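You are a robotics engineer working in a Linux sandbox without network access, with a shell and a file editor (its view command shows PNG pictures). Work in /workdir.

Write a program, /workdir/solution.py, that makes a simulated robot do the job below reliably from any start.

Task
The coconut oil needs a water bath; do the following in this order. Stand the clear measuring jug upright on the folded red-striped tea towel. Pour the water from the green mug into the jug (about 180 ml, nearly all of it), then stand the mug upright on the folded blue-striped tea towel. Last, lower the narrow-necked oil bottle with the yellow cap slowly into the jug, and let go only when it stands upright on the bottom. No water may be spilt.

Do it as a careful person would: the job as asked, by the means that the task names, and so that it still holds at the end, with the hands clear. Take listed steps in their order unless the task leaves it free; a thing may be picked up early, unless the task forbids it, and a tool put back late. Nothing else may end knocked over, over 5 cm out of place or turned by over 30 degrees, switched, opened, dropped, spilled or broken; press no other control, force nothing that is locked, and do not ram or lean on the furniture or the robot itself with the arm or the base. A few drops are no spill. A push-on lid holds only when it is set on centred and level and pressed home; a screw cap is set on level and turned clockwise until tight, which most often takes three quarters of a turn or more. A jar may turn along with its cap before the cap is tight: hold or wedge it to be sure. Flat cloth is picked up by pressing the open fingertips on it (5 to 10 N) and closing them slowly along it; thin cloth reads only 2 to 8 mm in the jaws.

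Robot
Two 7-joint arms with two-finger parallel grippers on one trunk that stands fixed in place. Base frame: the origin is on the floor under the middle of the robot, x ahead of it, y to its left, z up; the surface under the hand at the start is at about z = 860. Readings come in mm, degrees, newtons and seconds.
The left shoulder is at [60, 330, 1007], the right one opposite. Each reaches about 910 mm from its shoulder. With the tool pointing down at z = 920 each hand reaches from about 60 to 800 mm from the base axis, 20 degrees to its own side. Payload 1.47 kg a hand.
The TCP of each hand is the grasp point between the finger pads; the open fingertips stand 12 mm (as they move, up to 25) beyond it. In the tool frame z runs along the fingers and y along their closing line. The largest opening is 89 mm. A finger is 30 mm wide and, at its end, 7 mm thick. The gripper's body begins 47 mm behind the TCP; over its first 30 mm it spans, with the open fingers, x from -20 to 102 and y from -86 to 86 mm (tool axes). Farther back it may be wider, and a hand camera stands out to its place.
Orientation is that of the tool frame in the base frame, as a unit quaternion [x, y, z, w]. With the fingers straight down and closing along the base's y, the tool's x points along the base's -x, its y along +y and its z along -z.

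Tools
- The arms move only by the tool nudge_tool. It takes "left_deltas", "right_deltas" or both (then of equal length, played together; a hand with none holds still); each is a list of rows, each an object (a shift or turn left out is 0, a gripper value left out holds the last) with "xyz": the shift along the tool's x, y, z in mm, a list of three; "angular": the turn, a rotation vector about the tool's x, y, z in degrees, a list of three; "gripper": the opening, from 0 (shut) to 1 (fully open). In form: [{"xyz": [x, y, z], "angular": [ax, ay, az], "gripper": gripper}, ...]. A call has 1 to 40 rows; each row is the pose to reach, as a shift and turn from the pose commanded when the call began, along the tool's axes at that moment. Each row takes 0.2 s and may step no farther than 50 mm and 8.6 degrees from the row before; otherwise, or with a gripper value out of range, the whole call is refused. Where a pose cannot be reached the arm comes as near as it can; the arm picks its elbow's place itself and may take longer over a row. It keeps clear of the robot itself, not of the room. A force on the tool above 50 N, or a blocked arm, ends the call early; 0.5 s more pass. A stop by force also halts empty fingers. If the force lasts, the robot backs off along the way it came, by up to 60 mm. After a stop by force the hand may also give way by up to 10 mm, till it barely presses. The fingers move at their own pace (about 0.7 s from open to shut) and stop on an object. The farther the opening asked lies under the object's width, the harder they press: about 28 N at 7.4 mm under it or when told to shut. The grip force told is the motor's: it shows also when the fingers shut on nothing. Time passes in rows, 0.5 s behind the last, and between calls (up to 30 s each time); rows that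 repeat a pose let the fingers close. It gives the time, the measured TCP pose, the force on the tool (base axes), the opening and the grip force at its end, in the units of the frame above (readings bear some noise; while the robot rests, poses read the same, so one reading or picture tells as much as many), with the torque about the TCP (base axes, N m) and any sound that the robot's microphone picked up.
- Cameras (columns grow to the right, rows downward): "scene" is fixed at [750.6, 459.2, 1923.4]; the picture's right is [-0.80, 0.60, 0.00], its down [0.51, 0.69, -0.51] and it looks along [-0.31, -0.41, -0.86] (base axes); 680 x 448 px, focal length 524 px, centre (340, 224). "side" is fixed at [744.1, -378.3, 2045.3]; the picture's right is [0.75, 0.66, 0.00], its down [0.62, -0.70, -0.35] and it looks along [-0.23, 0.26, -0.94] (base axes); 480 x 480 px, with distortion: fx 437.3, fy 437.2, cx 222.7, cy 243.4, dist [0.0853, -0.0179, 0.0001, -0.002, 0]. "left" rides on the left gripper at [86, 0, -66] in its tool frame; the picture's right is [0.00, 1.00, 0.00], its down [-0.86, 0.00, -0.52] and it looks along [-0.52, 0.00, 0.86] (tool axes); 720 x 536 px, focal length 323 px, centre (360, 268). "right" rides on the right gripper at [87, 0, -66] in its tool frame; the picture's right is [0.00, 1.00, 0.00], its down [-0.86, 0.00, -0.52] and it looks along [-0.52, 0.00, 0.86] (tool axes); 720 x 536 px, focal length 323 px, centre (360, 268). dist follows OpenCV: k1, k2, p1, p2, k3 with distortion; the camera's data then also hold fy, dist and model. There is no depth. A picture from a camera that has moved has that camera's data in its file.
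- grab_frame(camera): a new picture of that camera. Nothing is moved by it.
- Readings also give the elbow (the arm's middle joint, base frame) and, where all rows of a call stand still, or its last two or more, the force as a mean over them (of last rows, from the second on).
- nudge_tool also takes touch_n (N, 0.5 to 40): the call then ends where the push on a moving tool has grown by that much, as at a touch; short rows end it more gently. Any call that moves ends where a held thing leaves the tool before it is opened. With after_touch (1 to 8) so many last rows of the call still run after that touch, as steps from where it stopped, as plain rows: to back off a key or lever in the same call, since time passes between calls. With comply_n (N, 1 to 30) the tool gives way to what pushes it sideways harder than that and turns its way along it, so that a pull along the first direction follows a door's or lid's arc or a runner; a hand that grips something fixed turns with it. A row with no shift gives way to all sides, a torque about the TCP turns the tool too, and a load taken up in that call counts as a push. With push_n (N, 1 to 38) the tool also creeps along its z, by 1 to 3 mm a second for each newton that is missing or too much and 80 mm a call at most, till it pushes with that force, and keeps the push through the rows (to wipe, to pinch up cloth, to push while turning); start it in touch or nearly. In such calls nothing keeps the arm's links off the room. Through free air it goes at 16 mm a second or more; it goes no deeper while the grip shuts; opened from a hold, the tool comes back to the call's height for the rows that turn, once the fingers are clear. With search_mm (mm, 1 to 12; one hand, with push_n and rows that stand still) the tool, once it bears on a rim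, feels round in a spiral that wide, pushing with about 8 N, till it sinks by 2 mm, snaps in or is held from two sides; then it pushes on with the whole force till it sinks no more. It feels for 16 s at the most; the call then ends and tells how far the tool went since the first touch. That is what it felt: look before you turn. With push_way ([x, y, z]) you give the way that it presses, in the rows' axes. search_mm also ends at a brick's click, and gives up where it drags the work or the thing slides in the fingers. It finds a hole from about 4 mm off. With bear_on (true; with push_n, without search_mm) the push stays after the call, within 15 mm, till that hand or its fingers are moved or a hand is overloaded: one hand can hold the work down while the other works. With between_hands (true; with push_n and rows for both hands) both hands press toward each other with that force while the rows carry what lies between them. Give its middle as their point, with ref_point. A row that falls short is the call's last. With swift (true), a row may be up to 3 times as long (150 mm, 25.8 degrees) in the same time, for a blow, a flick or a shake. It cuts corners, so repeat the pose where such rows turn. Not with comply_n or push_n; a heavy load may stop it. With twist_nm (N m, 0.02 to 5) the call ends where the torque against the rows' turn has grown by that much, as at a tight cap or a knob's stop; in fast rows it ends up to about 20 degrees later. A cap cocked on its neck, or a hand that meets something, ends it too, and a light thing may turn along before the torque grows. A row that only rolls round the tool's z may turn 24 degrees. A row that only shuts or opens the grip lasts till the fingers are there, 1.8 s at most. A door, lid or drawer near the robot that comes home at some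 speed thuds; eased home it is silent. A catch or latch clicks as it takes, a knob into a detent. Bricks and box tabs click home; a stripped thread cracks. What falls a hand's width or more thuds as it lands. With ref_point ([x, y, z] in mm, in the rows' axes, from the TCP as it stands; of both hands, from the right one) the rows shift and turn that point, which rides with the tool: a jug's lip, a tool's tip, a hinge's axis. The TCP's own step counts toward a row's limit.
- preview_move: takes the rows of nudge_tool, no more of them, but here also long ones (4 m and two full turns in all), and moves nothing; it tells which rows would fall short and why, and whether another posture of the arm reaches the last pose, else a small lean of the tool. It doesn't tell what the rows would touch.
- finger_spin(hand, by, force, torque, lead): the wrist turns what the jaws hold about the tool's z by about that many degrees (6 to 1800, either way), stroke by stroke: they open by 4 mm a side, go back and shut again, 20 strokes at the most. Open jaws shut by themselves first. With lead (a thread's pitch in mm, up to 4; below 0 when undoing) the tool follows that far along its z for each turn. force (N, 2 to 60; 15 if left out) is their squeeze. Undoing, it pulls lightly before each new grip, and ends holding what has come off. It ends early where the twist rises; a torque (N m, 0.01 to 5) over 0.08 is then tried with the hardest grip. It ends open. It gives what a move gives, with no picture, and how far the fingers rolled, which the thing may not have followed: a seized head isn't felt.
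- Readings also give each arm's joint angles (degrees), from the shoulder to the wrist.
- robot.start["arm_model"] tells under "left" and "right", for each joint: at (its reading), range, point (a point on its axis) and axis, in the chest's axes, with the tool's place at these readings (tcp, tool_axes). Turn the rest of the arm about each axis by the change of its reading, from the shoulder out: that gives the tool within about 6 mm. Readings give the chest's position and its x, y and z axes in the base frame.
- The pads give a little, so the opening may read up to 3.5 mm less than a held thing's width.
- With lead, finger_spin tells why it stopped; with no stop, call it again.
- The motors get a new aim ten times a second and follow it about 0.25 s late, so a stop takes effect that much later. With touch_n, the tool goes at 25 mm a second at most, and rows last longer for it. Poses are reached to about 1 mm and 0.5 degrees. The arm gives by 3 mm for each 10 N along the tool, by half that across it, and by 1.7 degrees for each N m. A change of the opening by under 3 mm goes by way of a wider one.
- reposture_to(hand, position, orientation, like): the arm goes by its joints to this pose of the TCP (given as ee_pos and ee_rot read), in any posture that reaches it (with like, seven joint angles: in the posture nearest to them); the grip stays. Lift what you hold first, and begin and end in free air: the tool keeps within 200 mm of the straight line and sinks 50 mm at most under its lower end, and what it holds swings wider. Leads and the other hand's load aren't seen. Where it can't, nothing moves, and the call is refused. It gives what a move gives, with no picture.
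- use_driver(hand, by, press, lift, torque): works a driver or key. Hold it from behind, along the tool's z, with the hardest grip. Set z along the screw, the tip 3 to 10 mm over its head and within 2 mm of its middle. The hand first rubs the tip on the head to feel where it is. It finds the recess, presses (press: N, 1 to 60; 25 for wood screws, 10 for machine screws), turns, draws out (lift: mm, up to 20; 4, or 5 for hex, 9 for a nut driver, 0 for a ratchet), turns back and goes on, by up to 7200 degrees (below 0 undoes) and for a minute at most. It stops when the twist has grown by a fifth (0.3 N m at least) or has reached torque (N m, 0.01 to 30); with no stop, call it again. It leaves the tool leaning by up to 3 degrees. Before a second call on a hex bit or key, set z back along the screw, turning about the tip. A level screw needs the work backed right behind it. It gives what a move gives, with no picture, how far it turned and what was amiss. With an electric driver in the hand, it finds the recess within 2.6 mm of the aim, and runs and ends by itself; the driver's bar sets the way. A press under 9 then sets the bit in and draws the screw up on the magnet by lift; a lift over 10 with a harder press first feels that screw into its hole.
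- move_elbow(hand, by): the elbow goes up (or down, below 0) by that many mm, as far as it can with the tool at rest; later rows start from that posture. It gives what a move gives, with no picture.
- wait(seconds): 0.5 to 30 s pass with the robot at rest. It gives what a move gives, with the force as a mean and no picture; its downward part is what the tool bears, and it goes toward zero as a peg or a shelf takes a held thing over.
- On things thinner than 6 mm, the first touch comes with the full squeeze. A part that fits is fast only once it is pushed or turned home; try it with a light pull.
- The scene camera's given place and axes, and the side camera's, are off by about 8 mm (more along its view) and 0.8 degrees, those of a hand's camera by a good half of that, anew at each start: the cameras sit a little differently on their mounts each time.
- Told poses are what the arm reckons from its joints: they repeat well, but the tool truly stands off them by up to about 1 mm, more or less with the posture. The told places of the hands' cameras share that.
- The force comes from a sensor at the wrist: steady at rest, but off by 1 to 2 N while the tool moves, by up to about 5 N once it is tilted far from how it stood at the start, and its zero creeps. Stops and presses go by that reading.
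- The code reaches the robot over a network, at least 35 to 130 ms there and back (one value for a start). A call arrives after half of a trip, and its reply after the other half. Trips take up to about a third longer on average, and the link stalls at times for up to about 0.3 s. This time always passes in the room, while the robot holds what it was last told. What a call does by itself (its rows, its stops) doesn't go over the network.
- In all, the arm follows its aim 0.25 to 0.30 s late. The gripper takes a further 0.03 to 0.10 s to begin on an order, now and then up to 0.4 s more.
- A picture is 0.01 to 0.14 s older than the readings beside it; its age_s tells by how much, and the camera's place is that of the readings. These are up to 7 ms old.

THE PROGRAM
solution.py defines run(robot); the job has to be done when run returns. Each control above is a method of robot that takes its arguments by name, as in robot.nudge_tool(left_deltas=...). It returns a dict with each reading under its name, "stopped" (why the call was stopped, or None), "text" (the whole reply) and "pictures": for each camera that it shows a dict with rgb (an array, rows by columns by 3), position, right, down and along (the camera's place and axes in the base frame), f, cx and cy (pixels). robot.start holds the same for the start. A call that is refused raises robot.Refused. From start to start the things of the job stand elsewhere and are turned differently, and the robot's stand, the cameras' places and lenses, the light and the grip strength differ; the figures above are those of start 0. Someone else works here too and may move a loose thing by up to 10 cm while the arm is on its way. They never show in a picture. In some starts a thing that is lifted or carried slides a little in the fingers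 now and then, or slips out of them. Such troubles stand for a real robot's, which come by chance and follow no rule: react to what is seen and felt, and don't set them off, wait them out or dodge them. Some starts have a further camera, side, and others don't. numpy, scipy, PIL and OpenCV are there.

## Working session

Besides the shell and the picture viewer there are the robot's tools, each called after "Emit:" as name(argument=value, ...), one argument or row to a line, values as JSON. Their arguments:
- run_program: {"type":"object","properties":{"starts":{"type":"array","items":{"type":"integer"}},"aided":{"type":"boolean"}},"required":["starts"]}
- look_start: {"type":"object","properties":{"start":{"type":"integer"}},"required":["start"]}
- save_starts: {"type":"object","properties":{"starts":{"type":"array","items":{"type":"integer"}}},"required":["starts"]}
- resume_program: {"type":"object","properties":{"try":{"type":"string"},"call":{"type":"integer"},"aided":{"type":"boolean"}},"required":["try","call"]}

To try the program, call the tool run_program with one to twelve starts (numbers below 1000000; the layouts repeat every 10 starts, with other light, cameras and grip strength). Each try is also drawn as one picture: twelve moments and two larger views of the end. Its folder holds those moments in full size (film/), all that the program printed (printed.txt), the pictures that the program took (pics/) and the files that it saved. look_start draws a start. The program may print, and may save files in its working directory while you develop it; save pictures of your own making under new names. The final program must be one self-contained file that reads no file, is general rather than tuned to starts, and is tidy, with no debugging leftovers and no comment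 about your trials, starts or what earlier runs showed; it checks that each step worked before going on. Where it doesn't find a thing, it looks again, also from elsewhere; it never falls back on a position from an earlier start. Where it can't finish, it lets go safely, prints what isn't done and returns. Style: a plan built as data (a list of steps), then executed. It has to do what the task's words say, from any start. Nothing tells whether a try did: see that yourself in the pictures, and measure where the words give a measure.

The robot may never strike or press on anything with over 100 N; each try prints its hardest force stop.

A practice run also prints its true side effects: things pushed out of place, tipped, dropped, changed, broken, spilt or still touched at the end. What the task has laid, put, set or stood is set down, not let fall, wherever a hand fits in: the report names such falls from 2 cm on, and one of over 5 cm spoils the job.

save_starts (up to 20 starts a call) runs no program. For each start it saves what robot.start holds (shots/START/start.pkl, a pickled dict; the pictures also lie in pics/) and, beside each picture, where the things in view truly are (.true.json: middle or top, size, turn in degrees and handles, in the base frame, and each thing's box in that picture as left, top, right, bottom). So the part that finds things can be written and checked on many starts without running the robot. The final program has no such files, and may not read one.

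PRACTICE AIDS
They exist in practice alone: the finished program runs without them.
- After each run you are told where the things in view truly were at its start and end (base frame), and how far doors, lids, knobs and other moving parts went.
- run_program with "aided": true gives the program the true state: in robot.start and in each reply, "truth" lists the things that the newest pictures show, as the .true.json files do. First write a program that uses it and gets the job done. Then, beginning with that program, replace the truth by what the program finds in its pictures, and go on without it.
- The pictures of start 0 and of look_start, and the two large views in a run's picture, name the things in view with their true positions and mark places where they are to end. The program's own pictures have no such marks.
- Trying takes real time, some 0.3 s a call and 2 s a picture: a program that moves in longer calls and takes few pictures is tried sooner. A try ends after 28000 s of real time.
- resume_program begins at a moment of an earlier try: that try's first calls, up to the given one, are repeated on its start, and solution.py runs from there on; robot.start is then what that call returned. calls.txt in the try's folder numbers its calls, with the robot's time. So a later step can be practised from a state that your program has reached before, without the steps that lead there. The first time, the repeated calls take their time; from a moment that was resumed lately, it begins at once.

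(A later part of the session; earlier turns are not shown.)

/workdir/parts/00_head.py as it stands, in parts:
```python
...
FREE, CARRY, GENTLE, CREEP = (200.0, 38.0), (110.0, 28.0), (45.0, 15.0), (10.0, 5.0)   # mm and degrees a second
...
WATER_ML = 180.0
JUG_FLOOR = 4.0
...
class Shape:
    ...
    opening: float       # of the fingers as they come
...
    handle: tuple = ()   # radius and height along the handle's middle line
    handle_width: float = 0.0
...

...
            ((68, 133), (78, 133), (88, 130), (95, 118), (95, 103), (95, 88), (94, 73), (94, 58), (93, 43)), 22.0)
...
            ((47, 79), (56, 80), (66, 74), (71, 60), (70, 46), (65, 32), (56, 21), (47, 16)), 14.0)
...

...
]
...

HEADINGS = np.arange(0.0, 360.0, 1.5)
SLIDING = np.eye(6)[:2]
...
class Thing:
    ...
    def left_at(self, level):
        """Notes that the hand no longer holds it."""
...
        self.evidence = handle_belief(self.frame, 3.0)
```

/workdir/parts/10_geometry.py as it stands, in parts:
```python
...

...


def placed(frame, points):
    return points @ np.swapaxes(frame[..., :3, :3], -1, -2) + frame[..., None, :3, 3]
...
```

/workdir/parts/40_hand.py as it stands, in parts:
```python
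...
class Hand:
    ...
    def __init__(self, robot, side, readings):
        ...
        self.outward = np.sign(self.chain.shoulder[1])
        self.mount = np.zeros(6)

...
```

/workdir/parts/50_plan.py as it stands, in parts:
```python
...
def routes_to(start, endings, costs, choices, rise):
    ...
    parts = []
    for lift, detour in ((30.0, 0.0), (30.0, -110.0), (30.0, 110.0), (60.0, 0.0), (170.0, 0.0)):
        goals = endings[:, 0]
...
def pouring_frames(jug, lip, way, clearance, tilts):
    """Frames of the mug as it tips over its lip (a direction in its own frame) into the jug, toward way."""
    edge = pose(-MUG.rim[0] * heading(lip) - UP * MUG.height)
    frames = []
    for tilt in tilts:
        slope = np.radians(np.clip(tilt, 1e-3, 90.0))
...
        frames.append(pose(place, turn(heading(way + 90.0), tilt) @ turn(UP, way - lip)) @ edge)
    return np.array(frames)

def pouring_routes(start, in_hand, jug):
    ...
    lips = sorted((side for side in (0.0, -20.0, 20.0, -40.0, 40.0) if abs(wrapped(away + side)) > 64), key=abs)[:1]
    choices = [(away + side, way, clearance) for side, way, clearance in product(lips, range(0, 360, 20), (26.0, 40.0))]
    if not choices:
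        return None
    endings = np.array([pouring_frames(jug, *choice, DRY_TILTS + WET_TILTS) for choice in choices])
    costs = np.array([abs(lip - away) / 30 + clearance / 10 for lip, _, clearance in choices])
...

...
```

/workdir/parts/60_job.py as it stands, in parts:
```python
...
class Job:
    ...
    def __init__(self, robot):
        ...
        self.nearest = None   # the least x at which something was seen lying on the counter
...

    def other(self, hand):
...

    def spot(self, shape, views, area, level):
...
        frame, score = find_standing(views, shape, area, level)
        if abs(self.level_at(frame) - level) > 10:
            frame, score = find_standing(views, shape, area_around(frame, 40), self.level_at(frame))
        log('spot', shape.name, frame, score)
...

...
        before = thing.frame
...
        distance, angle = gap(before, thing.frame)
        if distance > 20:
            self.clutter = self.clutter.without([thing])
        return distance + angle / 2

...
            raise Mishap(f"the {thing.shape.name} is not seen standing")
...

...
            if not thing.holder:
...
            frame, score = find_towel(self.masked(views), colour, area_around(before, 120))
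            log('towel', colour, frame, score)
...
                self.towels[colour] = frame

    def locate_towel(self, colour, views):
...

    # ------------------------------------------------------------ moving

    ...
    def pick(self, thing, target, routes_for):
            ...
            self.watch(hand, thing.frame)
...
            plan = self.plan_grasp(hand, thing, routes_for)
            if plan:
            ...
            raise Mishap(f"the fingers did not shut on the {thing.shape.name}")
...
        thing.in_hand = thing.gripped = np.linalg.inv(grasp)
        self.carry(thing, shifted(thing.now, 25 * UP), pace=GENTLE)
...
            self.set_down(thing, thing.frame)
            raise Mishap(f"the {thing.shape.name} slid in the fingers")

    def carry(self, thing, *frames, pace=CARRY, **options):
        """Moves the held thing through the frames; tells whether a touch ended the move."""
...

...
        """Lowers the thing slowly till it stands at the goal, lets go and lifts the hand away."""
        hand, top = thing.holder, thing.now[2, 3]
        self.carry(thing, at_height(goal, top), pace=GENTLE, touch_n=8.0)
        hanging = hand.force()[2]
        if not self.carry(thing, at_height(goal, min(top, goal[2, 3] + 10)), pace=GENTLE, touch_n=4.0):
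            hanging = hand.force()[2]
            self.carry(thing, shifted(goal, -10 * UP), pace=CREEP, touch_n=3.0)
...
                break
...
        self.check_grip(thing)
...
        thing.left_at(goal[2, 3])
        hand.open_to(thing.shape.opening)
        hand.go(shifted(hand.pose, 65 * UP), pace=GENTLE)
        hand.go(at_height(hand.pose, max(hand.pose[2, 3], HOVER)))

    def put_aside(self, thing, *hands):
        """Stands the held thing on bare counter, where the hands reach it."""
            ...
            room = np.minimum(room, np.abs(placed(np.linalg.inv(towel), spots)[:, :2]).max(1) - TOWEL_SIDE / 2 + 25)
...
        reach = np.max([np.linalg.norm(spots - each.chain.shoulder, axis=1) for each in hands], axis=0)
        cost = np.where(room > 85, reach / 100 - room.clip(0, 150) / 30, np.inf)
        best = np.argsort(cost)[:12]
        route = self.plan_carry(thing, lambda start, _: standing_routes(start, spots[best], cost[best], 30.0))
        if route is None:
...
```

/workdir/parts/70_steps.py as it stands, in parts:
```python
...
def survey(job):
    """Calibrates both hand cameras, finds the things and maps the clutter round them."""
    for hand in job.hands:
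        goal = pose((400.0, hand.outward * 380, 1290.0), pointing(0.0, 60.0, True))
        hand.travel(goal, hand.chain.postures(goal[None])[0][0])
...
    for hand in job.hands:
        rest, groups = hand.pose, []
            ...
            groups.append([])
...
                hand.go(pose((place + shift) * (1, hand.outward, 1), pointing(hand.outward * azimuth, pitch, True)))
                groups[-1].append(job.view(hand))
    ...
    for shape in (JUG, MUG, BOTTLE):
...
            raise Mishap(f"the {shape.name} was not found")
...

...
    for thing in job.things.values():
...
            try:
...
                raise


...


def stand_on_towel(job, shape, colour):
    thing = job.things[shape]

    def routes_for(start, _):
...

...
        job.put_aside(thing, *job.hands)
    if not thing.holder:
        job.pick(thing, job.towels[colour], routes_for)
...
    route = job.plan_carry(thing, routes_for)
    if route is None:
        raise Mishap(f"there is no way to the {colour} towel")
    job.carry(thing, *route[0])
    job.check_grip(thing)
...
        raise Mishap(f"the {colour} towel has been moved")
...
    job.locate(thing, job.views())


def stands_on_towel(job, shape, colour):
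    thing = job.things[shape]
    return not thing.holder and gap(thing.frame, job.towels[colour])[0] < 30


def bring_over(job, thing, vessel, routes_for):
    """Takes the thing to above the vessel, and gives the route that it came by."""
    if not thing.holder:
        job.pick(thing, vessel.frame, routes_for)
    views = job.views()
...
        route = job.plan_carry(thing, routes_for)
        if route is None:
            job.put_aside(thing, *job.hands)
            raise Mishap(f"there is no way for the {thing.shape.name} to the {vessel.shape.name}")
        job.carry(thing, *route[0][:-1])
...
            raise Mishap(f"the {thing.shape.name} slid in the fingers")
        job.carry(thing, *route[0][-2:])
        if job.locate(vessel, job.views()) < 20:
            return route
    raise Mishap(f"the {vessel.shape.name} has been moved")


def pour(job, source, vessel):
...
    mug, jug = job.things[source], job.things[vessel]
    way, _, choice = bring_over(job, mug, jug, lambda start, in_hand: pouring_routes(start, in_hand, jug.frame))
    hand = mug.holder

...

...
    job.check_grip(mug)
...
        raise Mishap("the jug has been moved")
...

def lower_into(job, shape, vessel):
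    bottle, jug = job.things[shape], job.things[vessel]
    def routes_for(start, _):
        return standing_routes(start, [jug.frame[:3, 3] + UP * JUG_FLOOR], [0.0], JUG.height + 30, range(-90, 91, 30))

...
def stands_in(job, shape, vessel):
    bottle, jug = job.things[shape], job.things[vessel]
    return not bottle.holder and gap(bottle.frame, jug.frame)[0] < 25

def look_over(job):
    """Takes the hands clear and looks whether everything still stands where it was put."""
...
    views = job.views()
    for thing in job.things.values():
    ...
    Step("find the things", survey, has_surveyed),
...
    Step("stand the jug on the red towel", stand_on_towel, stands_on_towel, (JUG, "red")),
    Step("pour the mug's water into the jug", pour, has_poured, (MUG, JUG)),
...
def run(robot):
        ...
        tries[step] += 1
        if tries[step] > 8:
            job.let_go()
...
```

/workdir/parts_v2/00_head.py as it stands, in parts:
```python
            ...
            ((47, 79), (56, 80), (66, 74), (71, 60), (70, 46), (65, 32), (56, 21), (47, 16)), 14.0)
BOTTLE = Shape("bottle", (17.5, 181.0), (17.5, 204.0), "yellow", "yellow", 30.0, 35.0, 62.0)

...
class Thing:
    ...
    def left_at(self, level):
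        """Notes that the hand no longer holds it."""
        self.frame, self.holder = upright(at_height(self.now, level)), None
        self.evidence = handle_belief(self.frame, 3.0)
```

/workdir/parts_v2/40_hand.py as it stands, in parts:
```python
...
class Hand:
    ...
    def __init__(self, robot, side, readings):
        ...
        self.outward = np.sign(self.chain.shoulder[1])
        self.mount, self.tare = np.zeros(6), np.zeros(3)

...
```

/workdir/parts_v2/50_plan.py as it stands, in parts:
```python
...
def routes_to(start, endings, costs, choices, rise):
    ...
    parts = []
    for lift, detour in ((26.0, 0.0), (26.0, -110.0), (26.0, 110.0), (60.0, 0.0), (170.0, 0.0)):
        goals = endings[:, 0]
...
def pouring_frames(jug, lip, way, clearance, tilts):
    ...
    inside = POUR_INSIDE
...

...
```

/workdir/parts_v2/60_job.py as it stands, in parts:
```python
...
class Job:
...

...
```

```bash
cd /workdir; cp -r parts parts_v2; python3 - <<'EOF'
def edit(p,*pairs):
    s=open(p).read()
    for a,b in pairs:
        if isinstance(a,tuple):
            i=s.index(a[0]); j=s.index(a[1],i); s=s[:i]+b+s[j:]
        else:
            assert s.count(a)==1,(p,a,s.count(a)); s=s.replace(a,b)
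    open(p,'w').write(s)

edit('parts/00_head.py',
 (('POURING =','WATER_ML ='),'''POURING = (250.0, 55.0)   # brisk and without a pause: a trickle would run down the mug's wall
DRY_TILTS, WET_TILTS = (0.0, 15.0, 30.0), (45.0, 60.0, 75.0, 90.0, 108.0)
POUR_INSIDE = 44.0        # how far the mug's lip is inside the jug's rim
POUR_CLEARANCE = 27.0     # between the mug's wall and the jug's rim
'''),
 ("    handle: tuple = ()   #","    play: float          # how far it may slide in the fingers before it is gripped anew\n    handle: tuple = ()   #"),
 ('62.0, 6.0, 44.0,','62.0, 6.0, 44.0, 12.0,'),
 ('78.0, FULL_WIDTH,','78.0, FULL_WIDTH, 13.0,'),
 ('30.0, 35.0, 62.0)','30.0, 35.0, 62.0, 11.0)'),
 ('HEADINGS =','SURVEY_SHIFTS = np.array([(0.0, 0.0, 0.0), (-30.0, 90.0, 20.0), (10.0, -50.0, 30.0)])   # for each new attempt\n\nHEADINGS ='),
 (']\n\nSURVEY_SHIFTS',']\nSURVEY_SHIFTS'),
 ('self.frame, self.holder = upright(at_height(self.now, level)), None','self.frame, self.holder, self.seen = upright(at_height(self.now, level)), None, False'))

edit('parts/10_geometry.py',
 ('def placed(','def lean(frame):\n    return np.degrees(np.arccos(np.clip(frame[2, 2], -1.0, 1.0)))\n\n\ndef placed('))

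edit('parts/40_hand.py',
 ('self.mount, self.tare = np.zeros(6), np.zeros(3)','self.mount = np.zeros(6)'))

edit('parts/50_plan.py',
 ('((26.0, 0.0), (26.0, -110.0), (26.0, 110.0), (60.0, 0.0), (170.0, 0.0))','((30.0, 0.0), (30.0, -110.0), (30.0, 110.0), (60.0, 0.0), (170.0, 0.0))'),
 (('    inside = POUR_INSIDE','    return np.array(frames)'),'''    edge = pose(-MUG.rim[0] * heading(lip) - UP * MUG.height)
    frames = []
    for tilt in tilts:
        slope = np.radians(np.clip(tilt, 1e-3, 90.0))
        above = np.interp(tilt, (70, 105), (POUR_CLEARANCE, clearance)) \\
            + min(MUG.height * np.cos(slope), POUR_INSIDE / np.tan(slope))
        place = jug[:3, 3] + UP * (JUG.height + above) - heading(way) * (JUG.rim[0] - POUR_INSIDE)
        frames.append(pose(place, turn(heading(way + 90.0), tilt) @ turn(UP, way - lip)) @ edge)
'''),
 ('(22.0, 38.0))]','(26.0, 40.0))]'),
 ('(0.0, *POUR_TILTS)','DRY_TILTS + WET_TILTS'),
 ('return routes_to(start, endings, costs, choices, 6.0)','return routes_to(start, endings, costs, choices, 4.0)'))

edit('parts/60_job.py',
 ("        self.pours, self.looked_over = [], False\n",
  "        self.taken = []       # places where something else was in the way of a thing being put aside\n"
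  "        self.pours, self.surveys, self.searches, self.looked_over = [], 0, 0, False\n"),
 (('    def spot(','    # ------------------------------------------------------------ moving'),'''    def spot(self, shape, views, area, level):
        """The best match for the shape standing in the area, on a towel or not, and its score."""
        frame, score = find_standing(views, shape, area, level)
        if abs(self.level_at(frame) - level) > 10:
            frame, score = find_standing(views, shape, area_around(frame, 40), self.level_at(frame))
        log('spot', shape.name, frame, score)
        return frame, score

    def update(self, thing, frame, views):
        """Takes the thing's new place, and tells how far that is from where it was."""
        before = thing.frame
        thing.seen_at(frame, views)
        distance, angle = gap(before, thing.frame)
        if distance > 20:
            self.clutter = self.clutter.without([thing])
        return distance + angle / 2

    def locate(self, thing, views, reach=135.0):
        """Finds the thing anew near its place, and tells how far it has moved."""
        views = self.masked(views, thing)
        frame, score = self.spot(thing.shape, views, area_around(thing.frame, reach), thing.frame[2, 3])
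        if score < (0.3 if gap(frame, thing.frame)[0] < 15 else 0.47):
            thing.seen = False
            raise Mishap(f"the {thing.shape.name} is not seen standing")
        return self.update(thing, frame, views)

    def glance(self, views):
        """Notes whatever the views plainly show at a new place."""
        for thing in self.things.values():
            if not thing.holder:
                seen = self.masked(views, thing)
                frame, score = self.spot(thing.shape, seen, area_around(thing.frame, 135), thing.frame[2, 3])
                if score > 0.55 and gap(frame, thing.frame)[0] > 15:
                    self.update(thing, frame, seen)
        for colour, before in self.towels.items():
            frame, score = find_towel(self.masked(views), colour, area_around(before, 120))
            log('towel', colour, frame, score)
            if score > 0.62 and gap(before, frame)[0] > 20:
                self.towels[colour] = frame

    def locate_towel(self, colour, views):
        """Tells whether the towel has been moved; if it seems so, it is measured anew from several places."""
        before = self.towels[colour]
        frame, score = find_towel(self.masked(views), colour, area_around(before, 120))
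        log('towel', colour, frame, score)
        if score > 0.2 and gap(before, frame)[0] < (16 if score > 0.5 else 24):
            return False
        for thing in self.held():
            self.carry(thing, at_height(thing.now, COUNTER + 170))
        views = self.look_round(before) + [self.view(thing.holder) for thing in self.held()]
        frame, score = find_towel(self.masked(views), colour, area_around(before, 200))
        log('towel', colour, frame, score)
        if score < 0.25:
            raise Mishap(f"the {colour} towel is not seen")
        self.towels[colour] = frame
        return gap(before, frame)[0] > 12

    def look_round(self, target):
        """Views of the target by each hand that is free, from other places each time."""
        views = []
        self.searches += 1
        for hand in self.free_hands():
            for ahead in (440.0, 300.0):
                self.watch(hand, target, *(thing.now for thing in self.held()), ahead=ahead + 30 * (self.searches % 3 - 1))
                views.append(self.view(hand))
        return views

    def check_grip(self, thing):
        """Measures how the thing sits in the fingers, and tells whether it has slid too far since they shut."""
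        hand, shape = thing.holder, thing.shape
        if shape is JUG:   # its holder's camera looks along its wall, and would not show a slide
            frame, score = find_slid(self.view(self.other(hand)), shape, hand.pose @ thing.gripped)
        else:
            frame, score = find_held(self.view(hand), shape, hand.pose @ thing.gripped, hand.pose)
        if score > (0.42 if shape is JUG else 0.6):
            thing.in_hand = np.linalg.inv(hand.pose) @ frame
        log('grip', thing, score, gap(np.linalg.inv(thing.gripped), np.linalg.inv(thing.in_hand)))
        return gap(np.linalg.inv(thing.gripped), np.linalg.inv(thing.in_hand))[0] > shape.play

'''),
 ("            self.locate(thing, self.views())\n            plan","            views = self.views()\n            self.locate(thing, views)\n            self.glance(views)\n            plan"),
 ("        hand.tare = hand.force()\n",""),
 ("        thing.holder, thing.seen = hand, False\n","        thing.holder = hand\n"),
 (("        log('weight'","    def carry("),'''        if self.check_grip(thing):
            self.set_down(thing, thing.frame)
            raise Mishap(f"the {thing.shape.name} slid in the fingers")

'''),
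 (("    def set_down(","    def put_aside("),'''    def set_down(self, thing, goal, leeway=25.0):
        """Lowers the thing slowly till it stands at the goal, lets go and lifts the hand away."""
        hand, top = thing.holder, thing.now[2, 3]
        self.carry(thing, at_height(goal, top), pace=GENTLE, touch_n=8.0)
        hanging = hand.force()[2]
        if not self.carry(thing, at_height(goal, min(top, goal[2, 3] + 10)), pace=GENTLE, touch_n=4.0):
            hanging = hand.force()[2]
            self.carry(thing, shifted(goal, -10 * UP), pace=CREEP, touch_n=3.0)
        for _ in range(5):
            if borne := hand.force()[2] > hanging + 1.2:
                break
            self.carry(thing, shifted(thing.now, -1.2 * UP), pace=CREEP)
        self.check_grip(thing)
        log('down', thing.now[2, 3] - goal[2, 3], borne)
        if not borne or thing.now[2, 3] > goal[2, 3] + leeway:
            self.taken.append(goal[:3, 3])
            self.carry(thing, at_height(thing.now, max(top, thing.now[2, 3] + 20)), pace=GENTLE)
            raise Mishap(f"the {thing.shape.name} did not touch down where it should")
        thing.left_at(goal[2, 3])
        hand.open_to(thing.shape.opening)
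        hand.go(shifted(hand.pose, 65 * UP), pace=GENTLE)
        hand.go(at_height(hand.pose, max(hand.pose[2, 3], HOVER)))

'''),
 ("        reach = np.max([np.linalg","        for place in self.taken:\n            room = np.minimum(room, np.linalg.norm(spots - place, axis=1))\n        reach = np.max([np.linalg"),
 ("cost[best], 26.0))","cost[best], 30.0))"))

edit('parts/70_steps.py',
 ("    overview, points = [], []\n","    overview, points, shift = [], [], SURVEY_SHIFTS[job.surveys % len(SURVEY_SHIFTS)]\n    job.surveys += 1\n"),
 ("""            for (x, y, z), azimuth, pitch in group:
                hand.go(pose((x, hand.outward * y, z), pointing""","""            for place, azimuth, pitch in group:
                hand.go(pose((place + shift) * (1, hand.outward, 1), pointing"""),
 ("""        frame = job.spot(shape, overview, WORK_AREA, COUNTER)
        if frame is None:""","""        frame, score = job.spot(shape, overview, WORK_AREA, COUNTER)
        if score < 0.47:"""),
 (("def stand_on_towel(","def stands_on_towel("),'''def search(job):
    """Looks from elsewhere for whatever has not been seen since it was let go or missed."""
    for thing in job.things.values():
        if not (thing.seen or thing.holder):
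            try:
                job.locate(thing, job.look_round(thing.frame), reach=250.0)
            except Mishap:
                for held in job.held():
                    job.put_aside(held, held.holder)
                raise


def knows_places(job):
    return all(thing.seen or thing.holder for thing in job.things.values())


def stand_on_towel(job, shape, colour):
    thing = job.things[shape]

    def routes_for(start, _):
        return standing_routes(start, [job.towels[colour][:3, 3]], [0.0], 30.0)

    if thing.holder and (job.check_grip(thing) or job.plan_carry(thing, routes_for) is None):
        job.put_aside(thing, *job.hands)
    if not thing.holder:
        job.pick(thing, job.towels[colour], routes_for)
    job.glance(job.views())
    route = job.plan_carry(thing, routes_for)
    if route is None:
        raise Mishap(f"there is no way to the {colour} towel")
    job.carry(thing, *route[0])
    job.check_grip(thing)
    if job.locate_towel(colour, job.views()):
        raise Mishap(f"the {colour} towel has been moved")
    job.set_down(thing, pose(job.towels[colour][:3, 3], route[1][0][:3, :3]))
    job.locate(thing, job.views())


'''),
 ("    return thing.seen and gap(thing.frame","    return not thing.holder and gap(thing.frame"),
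 (("def bring_over(","def lower_into("),'''def bring_over(job, thing, vessel, routes_for):
    """Takes the thing to above the vessel, and gives the route that it came by."""
    if not thing.holder:
        job.pick(thing, vessel.frame, routes_for)
    views = job.views()
    job.glance(views)
    if job.locate(vessel, views) < 20:
        route = job.plan_carry(thing, routes_for)
        if route is None:
            job.put_aside(thing, *job.hands)
            raise Mishap(f"there is no way for the {thing.shape.name} to the {vessel.shape.name}")
        job.carry(thing, *route[0][:-1])
        if job.check_grip(thing):
            job.put_aside(thing, thing.holder)
            raise Mishap(f"the {thing.shape.name} slid in the fingers")
        job.carry(thing, *route[0][-2:])
        if job.locate(vessel, job.views()) < 20:
            return route
    raise Mishap(f"the {vessel.shape.name} has been moved")


def pour(job, source, vessel):
    """Tips the mug about its lip, and weighs it before and after."""
    mug, jug = job.things[source], job.things[vessel]
    way, _, choice = bring_over(job, mug, jug, lambda start, in_hand: pouring_routes(start, in_hand, jug.frame))
    hand = mug.holder

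    def tipped(*tilts, higher=0.0):
        return shifted(pouring_frames(jug.frame, *choice, tilts), UP * higher)

    if job.check_grip(mug):
        job.put_aside(mug, hand)
        raise Mishap("the mug slid in the fingers")
    job.carry(mug, *tipped(0.0), pace=GENTLE)
    weighing, full = hand.pose, hand.force(2.0)
    job.carry(mug, *tipped(*DRY_TILTS))
    job.check_grip(mug)
    if job.locate(jug, [job.view(job.other(hand))]) > 20:
        raise Mishap("the jug has been moved")
    job.carry(mug, *tipped(DRY_TILTS[-1]), pace=GENTLE)
    job.carry(mug, *tipped(*WET_TILTS), pace=POURING, swift=True)
    hand.force(1.0)
    job.check_grip(mug)
    if lean(mug.now) < 100.0:
        job.carry(mug, *tipped(102.0, higher=8.0), pace=GENTLE)
    hand.force(2.0)
    job.carry(mug, *tipped(*(DRY_TILTS + WET_TILTS)[-2:0:-1], higher=15.0), shifted(weighing, 25 * UP) @ mug.in_hand)
    job.pours.append((hand.force(2.0) - full)[2] / 0.00981)
    log('poured', job.pours)
    job.check_grip(mug)
    job.carry(mug, *shifted(way[:2:-1], 10 * UP), way[2])


def has_poured(job, source, vessel):
    """Going by the mug's loss of weight, nearly all has left it, or tipping it once more brought nothing."""
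    return sum(job.pours) > 0.8 * WATER_ML or (len(job.pours) > 1 and job.pours[-1] < 0.25 * WATER_ML)


'''),
 ("JUG.height + 28,","JUG.height + 30,"),
 ("    return bottle.seen and gap","    return not bottle.holder and gap"),
 ("    for colour in job.towels:\n        job.locate_towel(colour, views)\n",""),
 ('    Step("stand the jug on','    Step("look for what is missing", search, knows_places),\n    Step("stand the jug on'),
 ("tries[step] > 6","tries[step] > 8"))
edit('parts/70_steps.py',
 ("""    for hand in job.hands:
        job.watch(hand, min((thing.frame for thing in job.things.values()),
                            key=lambda frame: np.linalg.norm(frame[:3, 3] - hand.chain.shoulder)))
""","""    frames = sorted((thing.frame for thing in job.things.values()), key=lambda frame: -frame[1, 3])
    for hand, frame in zip(job.hands, (frames[0], frames[-1])):
        job.watch(hand, frame)
"""))
EOF
./build.sh; python3 -m pyflakes solution.py 2>&1 | head; grep -n "'snap'" parts/*.py
```

```text
1496 solution.py
python3.13: No module named pyflakes
```

```bash
cd /workdir && ls && wc -l parts/*.py dev/hooks.py solution.py && cat build.sh show.sh
```

```text
build.sh
dev
exp
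mont.py
parts
parts_v1
parts_v2
pics
runs
shots
show.sh
solution.py
start0
viz
   124 parts/00_head.py
   183 parts/10_geometry.py
   161 parts/20_camera.py
   176 parts/30_find.py
    80 parts/40_hand.py
   184 parts/50_plan.py
   306 parts/60_job.py
   213 parts/70_steps.py
    69 dev/hooks.py
  1496 solution.py
  2992 total
#!/bin/bash
cd /workdir; cat parts/*.py dev/hooks.py > solution.py; python3 -c "import ast;ast.parse(open('solution.py').read())" && wc -l solution.py
#!/bin/bash
# show.sh run from-pattern count
grep -v "scores\|touch$" runs/$1/log.txt | sed 's/np.float64//; s/ \+/ /g; s/foot //; s/true-est/te/; s/carried False/c/; s/carried True/cT/; s/\. / /g; s/\.\]/]/g' | grep -m1 -A$3 -- "$2" | cut -c1-140
```

```bash
cd /workdir && cat parts/00_head.py parts/10_geometry.py parts/20_camera.py
```

```text
"""Water bath for the coconut oil. Lengths are in mm, angles in degrees, forces in N."""
from collections import Counter
from contextlib import suppress
from copy import copy
from dataclasses import dataclass
from functools import cached_property
from itertools import combinations, product

import cv2
import numpy as np
from scipy import ndimage
from scipy.optimize import least_squares, minimize
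from scipy.spatial.transform import Rotation

UP = np.array([0.0, 0.0, 1.0])
COUNTER = 860.0
WORK_AREA = ((270.0, 860.0), (-760.0, 760.0))
TOWEL_SIDE, TOWEL_THICKNESS = 152.0, 17.0
FULL_WIDTH = 89.0
ROW_TIME = 0.2
FREE, CARRY, GENTLE, CREEP = (200.0, 38.0), (110.0, 28.0), (45.0, 15.0), (10.0, 5.0)   # mm and degrees a second
POURING = (250.0, 55.0)   # brisk and without a pause: a trickle would run down the mug's wall
DRY_TILTS, WET_TILTS = (0.0, 15.0, 30.0), (45.0, 60.0, 75.0, 90.0, 108.0)
POUR_INSIDE = 44.0        # how far the mug's lip is inside the jug's rim
POUR_CLEARANCE = 27.0     # between the mug's wall and the jug's rim
WATER_ML = 180.0
JUG_FLOOR = 4.0
REST_PULL = np.array([0.1, 0.0, 0.4, 0.0, 0.1, 0.0, 0.0])
ROOM_TINT = np.array([1.04, 1.0, 0.86])
MOUNT_SPREAD = np.array([5.0, 5.0, 5.0, 0.5, 0.5, 0.5])


@dataclass(frozen=True)
class Shape:
    """A round thing in its own frame: origin under its axis, z up, x toward its handle."""
    name: str
    foot: tuple          # radius and height of the lower circle of the part that is sought in pictures
    rim: tuple           # radius and height of the upper one
    wall_ink: str
    top_ink: str
    radius: float        # of the whole body
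    jaws: float          # width where it is gripped
    opening: float       # of the fingers as they come
    play: float          # how far it may slide in the fingers before it is gripped anew
    handle: tuple = ()   # radius and height along the handle's middle line
    handle_width: float = 0.0

    @property
    def height(self):
        return self.rim[1]

    @property
    def handle_line(self):
        return np.array([(radius, 0.0, z) for radius, z in self.handle]).reshape(-1, 3)

    @property
    def balls(self):
        """Balls (x, y, z, radius) that roughly fill it."""
        body = [(0, 0, z, self.radius) for z in np.linspace(0.7 * self.radius, self.height - self.radius, 4)]
        return np.array(body + [(radius, 0, z, self.handle_width / 2) for radius, z in self.handle[1::3]])

    @property
    def hull(self):
        return np.vstack([circle(self.radius, 0.0, 12), circle(self.radius, self.height, 12), self.handle_line])


JUG = Shape("jug", (50.0, 2.0), (59.5, 145.0), "pale", "pale", 62.0, 6.0, 44.0, 12.0,
            ((68, 133), (78, 133), (88, 130), (95, 118), (95, 103), (95, 88), (94, 73), (94, 58), (93, 43)), 22.0)
MUG = Shape("mug", (38.0, 2.0), (39.5, 95.0), "green", "bright", 39.5, 78.0, FULL_WIDTH, 13.0,
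            ((47, 79), (56, 80), (66, 74), (71, 60), (70, 46), (65, 32), (56, 21), (47, 16)), 14.0)
BOTTLE = Shape("bottle", (17.5, 181.0), (17.5, 204.0), "yellow", "yellow", 30.0, 35.0, 62.0, 11.0)

HOVER = COUNTER + 255.0   # a TCP height from which the fingers clear every thing of the job
STAND = (-20.0, 0.0, 40.0, 0.0, 2000.0)   # the robot's own post: x, y, radius, bottom, top
CAMERA_PLACE = np.array([86.0, 0.0, -66.0])
BEST_SIGHT = np.array([-0.40, 0.0, 0.9165])   # in tool axes: in the picture's middle, clear of the fingers

# Groups of the left hand's poses (place, azimuth, pitch) for the survey; the right hand's are mirrored.
# A group of three is a stereo set.
SURVEY = [
    [((400, 330, 1240), 45, 50)],
    [((440, 270, 1270), 0, 15), ((440, 220, 1270), 0, 15), ((470, 270, 1305), 0, 15)],
    [((400, 200, 1230), -50, 55)],
    [((440, 230, 1260), 0, 48), ((440, 180, 1260), 0, 48), ((395, 230, 1255), 0, 48)],
]
SURVEY_SHIFTS = np.array([(0.0, 0.0, 0.0), (-30.0, 90.0, 20.0), (10.0, -50.0, 30.0)])   # for each new attempt

HEADINGS = np.arange(0.0, 360.0, 1.5)
SLIDING = np.eye(6)[:2]
BALL = np.array([way / np.linalg.norm(way) for way in product((-1.0, 0.0, 1.0), repeat=3) if any(way)])


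class Mishap(Exception):
    """Something went otherwise than planned; the step can be tried again."""


@dataclass
class Thing:
    shape: Shape
    frame: np.ndarray            # where it was last seen or put
    holder: "Hand" = None
    in_hand: np.ndarray = None   # its frame in the holder's tool axes
    gripped: np.ndarray = None   # the same, as it was when the fingers shut
    seen: bool = False           # whether a picture has shown it standing since it was last handled
    evidence: np.ndarray = 0.0   # of where its handle points

    @property
    def now(self):
        return self.holder.pose @ self.in_hand if self.holder else self.frame

    def seen_at(self, frame, views):
        """Takes the place from the frame, and the handle's direction from all views since it last moved."""
        if gap(frame, self.frame)[0] > 15:
            self.evidence = handle_belief(self.frame, 0.3)
        self.frame, self.seen = pose(frame[:3, 3], self.frame[:3, :3]), True
        if self.shape.handle:
            self.evidence = self.evidence + handle_evidence(views, self.shape, frame)
            self.frame = pose(frame[:3, 3], turn(UP, handle_heading(self.evidence)))
            log('handle', self.shape.name, self.frame)

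    def left_at(self, level):
        """Notes that the hand no longer holds it."""
        self.frame, self.holder, self.seen = upright(at_height(self.now, level)), None, False
        self.evidence = handle_belief(self.frame, 3.0)


# ---------------------------------------------------------------- geometry

def pose(position, rotation=np.eye(3)):
    """A 4 x 4 pose, or a stack of them; most helpers here take stacks as well."""
    position = np.asarray(position, float)
    out = np.tile(np.eye(4), (*np.broadcast_shapes(position.shape[:-1], rotation.shape[:-2]), 1, 1))
    out[..., :3, :3], out[..., :3, 3] = rotation, position
    return out


def turn(axis, degrees):
    return Rotation.from_rotvec(axis * np.asarray(degrees, float)[..., None], degrees=True).as_matrix()


def heading(degrees):
    angle = np.radians(degrees)
    return np.stack([np.cos(angle), np.sin(angle), np.zeros_like(angle)], -1)


def bearing(vector):
    return np.degrees(np.arctan2(vector[..., 1], vector[..., 0]))


def wrapped(degrees):
    return (degrees + 180.0) % 360.0 - 180.0


def pointing(azimuth, pitch=90.0, camera_above=False):
    """Tool axes for fingers that point along azimuth, pitch below level, and close horizontally."""
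    z = heading(azimuth) * np.cos(np.radians(pitch)) - UP * np.sin(np.radians(pitch))
    y = heading(azimuth + (-90.0 if camera_above else 90.0))
    return np.column_stack([np.cross(y, z), y, z])


def shifted(frame, by):
    return pose(frame[..., :3, 3] + by, frame[..., :3, :3])


def at_height(frame, z):
    return shifted(frame, UP * (z - frame[..., 2, 3])[..., None])


def upright(frame):
    return pose(frame[:3, 3], turn(UP, bearing(frame[:3, 0])))


def lean(frame):
    return np.degrees(np.arccos(np.clip(frame[2, 2], -1.0, 1.0)))


def placed(frame, points):
    return points @ np.swapaxes(frame[..., :3, :3], -1, -2) + frame[..., None, :3, 3]


def gap(a, b):
    """The distance and the angle between two poses."""
    angle = Rotation.from_matrix(np.swapaxes(a[..., :3, :3], -1, -2) @ b[..., :3, :3]).magnitude()
    return np.linalg.norm(a[..., :3, 3] - b[..., :3, 3], axis=-1), np.degrees(angle)


def between(a, b, share):
    """The pose a share of the way from a to b."""
    spin = Rotation.from_matrix(np.swapaxes(a[..., :3, :3], -1, -2) @ b[..., :3, :3]).as_rotvec()
    out = a + (b - a) * share
    out[..., :3, :3] = a[..., :3, :3] @ Rotation.from_rotvec(spin * share).as_matrix()
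    return out


def circle(radius, z, count):
    angle = np.linspace(0.0, 2 * np.pi, count, endpoint=False)
    return np.column_stack([radius * np.cos(angle), radius * np.sin(angle), np.full(count, z)])


def unit(vectors):
    return vectors / np.maximum(np.linalg.norm(vectors, axis=-1, keepdims=True), 1e-9)


# ---------------------------------------------------------------- the arm's kinematics

class Chain:
    """Kinematics of one arm, for many postures at once. Joint angles are in radians."""

    def __init__(self, start, side):
        model = start["arm_model"][side]
        axes, origin = np.array(start["chest axes"]).T, np.array(start["chest position"])
        self.zero = np.radians(model["at"])
        self.low, self.high = np.radians(model["range"]).T
        self.points = np.array(model["point"]) @ axes.T + origin
        self.axes = unit(np.array(model["axis"]) @ axes.T)
        self.skews = np.array([np.cross(np.eye(3), axis) for axis in self.axes])
        self.tool = pose(axes @ model["tcp"] + origin,
                         Rotation.from_matrix(axes @ np.array(model["tool_axes"]).T).as_matrix())
        self.shoulder = self.points[1]

    def forward(self, q):
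        """Tool poses, and a point on and the direction of each joint's axis."""
        rotation, shift = np.tile(np.eye(3), (len(q), 1, 1)), np.zeros((len(q), 3))
        points, axes = np.empty((2, len(q), 7, 3))
        for i, (point, skew) in enumerate(zip(self.points, self.skews)):
            angle = (q[:, i] - self.zero[i])[:, None, None]
            points[:, i], axes[:, i] = rotation @ point + shift, rotation @ self.axes[i]
            rotation = rotation @ (np.eye(3) + np.sin(angle) * skew + (1 - np.cos(angle)) * (skew @ skew))
            shift = points[:, i] - rotation @ point
        tool = np.tile(np.eye(4), (len(q), 1, 1))
        tool[:, :3, :3], tool[:, :3, 3] = rotation @ self.tool[:3, :3], rotation @ self.tool[:3, 3] + shift
        return tool, points, axes

    def solve(self, q, goals, rounds, rest=None):
        """Goes to the goals by the least joint motion, as the arm does; also gives the miss in mm."""
        for done in range(rounds + 1):
            tool, points, axes = self.forward(q)
            spin = Rotation.from_matrix(goals[:, :3, :3] @ np.swapaxes(tool[:, :3, :3], 1, 2)).as_rotvec()
            error = np.hstack([goals[:, :3, 3] - tool[:, :3, 3], 300.0 * spin])
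            if done == rounds:
                return q, np.linalg.norm(error, axis=1)
            columns = np.concatenate([np.cross(axes, tool[:, None, :3, 3] - points), 300.0 * axes], axis=2)
            jacobian = np.swapaxes(columns, 1, 2)
            drift = np.zeros_like(q) if rest is None or done > rounds - 4 else REST_PULL * (rest - q)
            error = error[..., None] - jacobian @ drift[..., None]
            step = drift + (columns @ np.linalg.solve(jacobian @ columns + 20.0 * np.eye(6), error))[..., 0]
            q = q + step * np.minimum(1.0, 0.4 / np.abs(step).max(axis=1, keepdims=True).clip(1e-9))

    def postures(self, goals):
        """Elbow-up postures for the tool poses, and how far each misses."""
        wrists = goals[:, :3, 3] - 247.0 * goals[:, :3, 2] - self.shoulder
        rest = np.tile(np.radians([0.0, -10.0, 0.0, 90.0, 0.0, 80.0, 0.0]), (len(goals), 1))
        rest[:, 0] = np.arctan2(wrists[:, 1], wrists[:, 0]) * np.sign(self.axes[0, 2])
        tool, _, axes = self.forward(rest)
        rest[:, 6] = np.arctan2((np.cross(tool[:, :3, 1], goals[:, :3, 1]) * axes[:, 6]).sum(1),
                                (tool[:, :3, 1] * goals[:, :3, 1]).sum(1))
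        q, miss = self.solve(rest, goals, 30, rest)
        q[:, ::2] = (q[:, ::2] + np.pi) % (2 * np.pi) - np.pi
        return q, miss

    def swing(self, q, goals, steps=12):
        """The postures on the straight way through the joints' space."""
        return [q + (goals - q) * share for share in np.linspace(0.0, 1.0, steps + 1)[1:]]

    def margin(self, q):
        """Degrees left to the nearest joint stop."""
        return np.degrees(np.minimum(q - self.low, self.high - q).min(axis=1))


def box(*spans):
    return np.array(list(product(*spans)), float)


def fingertip(width):
    """How far the fingertips stand beyond the TCP."""
    return 12.0 + 13.0 * np.sqrt(max(1.0 - (width / FULL_WIDTH) ** 2, 0.0))


def finger_boxes(width):
    """Corners of the parts of the gripper that its own camera sees, in tool axes."""
    half, tip = width / 2, fingertip(width)
    finger = [box((-16.5, 16.5), (half - 2, half + 11), (tip - 50, tip + 1)),
              box((-18, 18), (half - 8, half + 42), (-56, tip - 42))]
    return finger + [part * [1, -1, 1] for part in finger] + [box((-30, 30), (-45, 45), (-58, -45))]


def hand_balls(width):
    """Balls (x, y, z, radius) that fill the gripper and its camera, in tool axes."""
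    half, tip = width / 2, fingertip(width)
    finger = np.array([(0, half + 2, tip - 10, 13), (0, half + 4, tip - 35, 15), (0, half + 22, tip - 68, 21),
                       (0, 25, -75, 30)])
    body = [(0, 0, -115, 42), (0, 0, -165, 44), (90, 0, -80, 24), (58, 0, -106, 14), (-44, 0, -102, 26)]
    return np.vstack([finger, finger * [1, -1, 1, 1], body])


def link_balls(points):
    """Balls that fill the arm's links, from the points on its joints' axes."""
    shares = np.array([0.0, 0.25, 0.5, 0.75])[:, None]
    middles = np.concatenate([points[:, None, a] + shares * (points[:, None, b] - points[:, None, a])
                              for a, b in ((1, 3), (3, 5))] + [points[:, 5:], points[:, 5:].mean(1, keepdims=True)], 1)
    radii = np.array([80, 80, 80, 80, 80, 80, 75, 65, 65, 55, 60.0])
    return np.concatenate([middles, np.broadcast_to(radii[:, None], (*middles.shape[:2], 1))], 2)


def moved_balls(frames, balls):
    middles = placed(frames, balls[..., :3])
    return np.concatenate([middles, np.broadcast_to(balls[..., 3:], (*middles.shape[:-1], 1))], -1)


# ---------------------------------------------------------------- pictures

def excess(channel, others):
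    """How far one colour channel stands out, as a share of its own value."""
    return (channel - others) / (channel + 30.0)


def ramp(values, low, high):
    return np.clip((values - low) / (high - low), 0.0, 1.0)


def balanced(rgb):
    """The picture without its camera's colour cast: what is nearly grey gets the tint of the room's light."""
    pixels = rgb[::4, ::4].reshape(-1, 3) + 1.0
    tints = pixels / pixels[:, 1:2] / ROOM_TINT
    greyish = (np.abs(np.log(tints)).max(1) < 0.35) & (pixels.min(1) > 20) & (pixels.max(1) < 245)
    return (rgb / np.median(np.vstack([tints[greyish], np.ones((200, 3))]), axis=0)).astype(np.float32)


# Each ink rises by about 1 from the surroundings to the thing that has it.
INKS = {
    "pale": lambda r, g, b: np.log(np.minimum(np.minimum(r, g), b) + 15.0) / 0.35,
    "bright": lambda r, g, b: np.log(g + 15.0) / 0.45,
    "green": lambda r, g, b: 2 * ramp(excess(g, np.maximum(r, b)), 0.09, 0.27),
    "yellow": lambda r, g, b: 2 * ramp(excess(r, b), 0.25, 0.45) * ramp(np.minimum(r, g), 35, 65),
    "red": lambda r, g, b: ramp(excess(r, np.maximum(g, b)), 0.2, 0.35),
    "blue": lambda r, g, b: ramp(excess(b, r), 0.15, 0.3),
}


def sample(image, pixels):
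    flat = pixels.reshape(-1, 2).astype(np.float32)
    rows = np.pad(flat, ((0, -len(flat) % 1024), (0, 0))).reshape(-1, 1024, 2)
    return cv2.remap(image, rows, None, cv2.INTER_LINEAR).ravel()[:len(flat)].reshape(pixels.shape[:-1])


class View:
    """A picture and its camera.

    mount is the camera's error, as a shift and a turn in its own axes. boxes (sets of corners)
    and balls (rows of x, y, z, radius) are the parts of the robot that may cover the scene.
    """

    def __init__(self, picture, mount=np.zeros(6), boxes=(), balls=()):
        self.picture, self.rgb = picture, np.ascontiguousarray(picture["rgb"])
        self.boxes, self.balls = list(boxes), balls
        self.focal = np.array([picture["f"], picture.get("fy", picture["f"])])
        self.centre = np.array([picture["cx"], picture["cy"]]) - 0.5
        self.size = np.array(self.rgb.shape[1::-1])
        self.colours, self.inks = cv2.split(balanced(self.rgb)), {}
        self.remount(mount)

    def remount(self, mount):
        told = np.column_stack([self.picture[name] for name in ("right", "down", "along")])
        self.origin = self.picture["position"] + told @ mount[:3]
        self.axes = told @ Rotation.from_rotvec(mount[3:], degrees=True).as_matrix()
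        self.__dict__.pop("clear", None)

    def project(self, points):
        local = (points - self.origin) @ self.axes
        return np.clip(local[..., :2] / np.maximum(local[..., 2:], 1e-3), -20, 20) * self.focal + self.centre

    def rays(self, pixels):
        flat = (pixels - self.centre) / self.focal
        return unit(np.concatenate([flat, np.ones_like(flat[..., :1])], -1) @ self.axes.T)

    def without(self, mask, boxes):
        for corners in boxes:
            if ((corners - self.origin) @ self.axes[:, 2]).min() > 1.0:
                cv2.fillConvexPoly(mask, cv2.convexHull(self.project(corners).astype(np.int32)), 0.0)
        return mask

    @cached_property
    def clear(self):
        """1 where the robot does not cover the scene."""
        mask = np.pad(np.ones(self.size[::-1] - 4, np.float32), 2)
        for *middle, radius in self.balls:
            ahead = (middle - self.origin) @ self.axes[:, 2]
            if ahead > 1.8 * radius:
                self.without(mask, [middle + radius * BALL])
        return self.without(mask, self.boxes)

    def behind(self, covers):
        """The same view, with more of it covered."""
        view = copy(self)
        view.clear = self.without(self.clear.copy(), covers)
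        return view

    def ink(self, name, blur):
        """An ink of the picture, blurred by about that many pixels."""
        key = name, max(round(2 * np.log2(blur)), -1)
        if key not in self.inks:
            ink = INKS[name](*self.colours).astype(np.float32)
            self.inks[key] = cv2.GaussianBlur(ink, (0, 0), 2 ** (key[1] / 2))
        return self.inks[key]

    @cached_property
    def grey(self):
        return np.sqrt(cv2.cvtColor(self.rgb, cv2.COLOR_RGB2GRAY).astype(np.float32))


def calibrate(views):
    """The mount error of a hand's camera: the one with which the rays to matching features meet."""
    sift = cv2.SIFT_create(2500, contrastThreshold=0.015, enable_precise_upscale=True)
    features = [sift.detectAndCompute((16 * view.grey).astype(np.uint8), view.clear.astype(np.uint8))
                for view in views]
    pairs = []
    for (a, (keys_a, codes_a)), (b, (keys_b, codes_b)) in combinations(zip(views, features), 2):
        matches = np.array([(keys_a[best.queryIdx].pt, keys_b[best.trainIdx].pt)
                            for best, second in cv2.BFMatcher().knnMatch(codes_a, codes_b, k=2)
                            if best.distance < 0.72 * second.distance]).reshape(-1, 2, 2)
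        pairs.append((a, b, matches[np.linalg.norm(matches[:, 0] - matches[:, 1], axis=1) > 4][:150]))

    def misses(mount):
        for view in views:
            view.remount(mount)
        out = []
        for a, b, matches in pairs:
            base, ray_a, ray_b = b.origin - a.origin, a.rays(matches[:, 0]), b.rays(matches[:, 1])
            across_a, across_b = np.cross(base, ray_a), np.cross(base, ray_b)
            out.append(a.focal[0] * (across_a * ray_b).sum(1) / np.sqrt((across_a ** 2 + across_b ** 2).sum(1)))
        return np.concatenate(out)

    def softened(mount, scale):
        miss = misses(mount)
        return np.concatenate([np.sign(miss) * np.sqrt(np.log1p((miss / scale) ** 2)), mount / MOUNT_SPREAD])

    mount = np.zeros(6)
    for scale in (4.0, 1.5, 0.5):
        mount = least_squares(softened, mount, args=(scale,)).x
    return mount, int((np.abs(misses(mount)) < 1.0).sum())


def surface_points(middle, *others):
    """Points on the edges and textures that three views taken side by side agree on."""
    def texture(view):
        fine = cv2.GaussianBlur(view.grey, (0, 0), 0.8)
        return (fine - cv2.blur(fine, (9, 9))) * view.clear

    rays = middle.rays(np.stack(np.meshgrid(*map(np.arange, middle.size)), -1))
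    rays /= (rays @ middle.axes[:, 2])[..., None]
    corners = np.array([(0, 0), (1, 0), (1, 1), (0, 1)]) * (middle.size - 1)
    depths = 1 / np.linspace(1 / 1000, 1 / 170, 100)
    own, theirs = texture(middle), [texture(view) for view in others]
    energy = cv2.blur(own ** 2, (9, 9)) + 0.01
    likeness = np.ones((len(depths), *own.shape), np.float32)
    for layer, depth in zip(likeness, depths):
        for view, image in zip(others, theirs):
            there = view.project(middle.origin + depth * rays[corners[:, 1], corners[:, 0]])
            warp = cv2.getPerspectiveTransform(there.astype(np.float32), corners.astype(np.float32))
            moved = cv2.warpPerspective(image, warp, tuple(middle.size))
            np.minimum(layer, cv2.blur(moved * own, (9, 9)) / np.sqrt(energy * (cv2.blur(moved ** 2, (9, 9)) + 0.01)),
                       out=layer)
    best, top = likeness.argmax(0), likeness.max(0)
    for index, layer in enumerate(likeness):
        layer[np.abs(best - index) <= 4] = -1
    index = np.where((top > 0.65) & (top - likeness.max(0) > 0.15), best, -1).astype(np.int16)
    cv2.filterSpeckles(index, -1, 60, 1)
    return (middle.origin + rays * depths[best][..., None])[index >= 0]
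```

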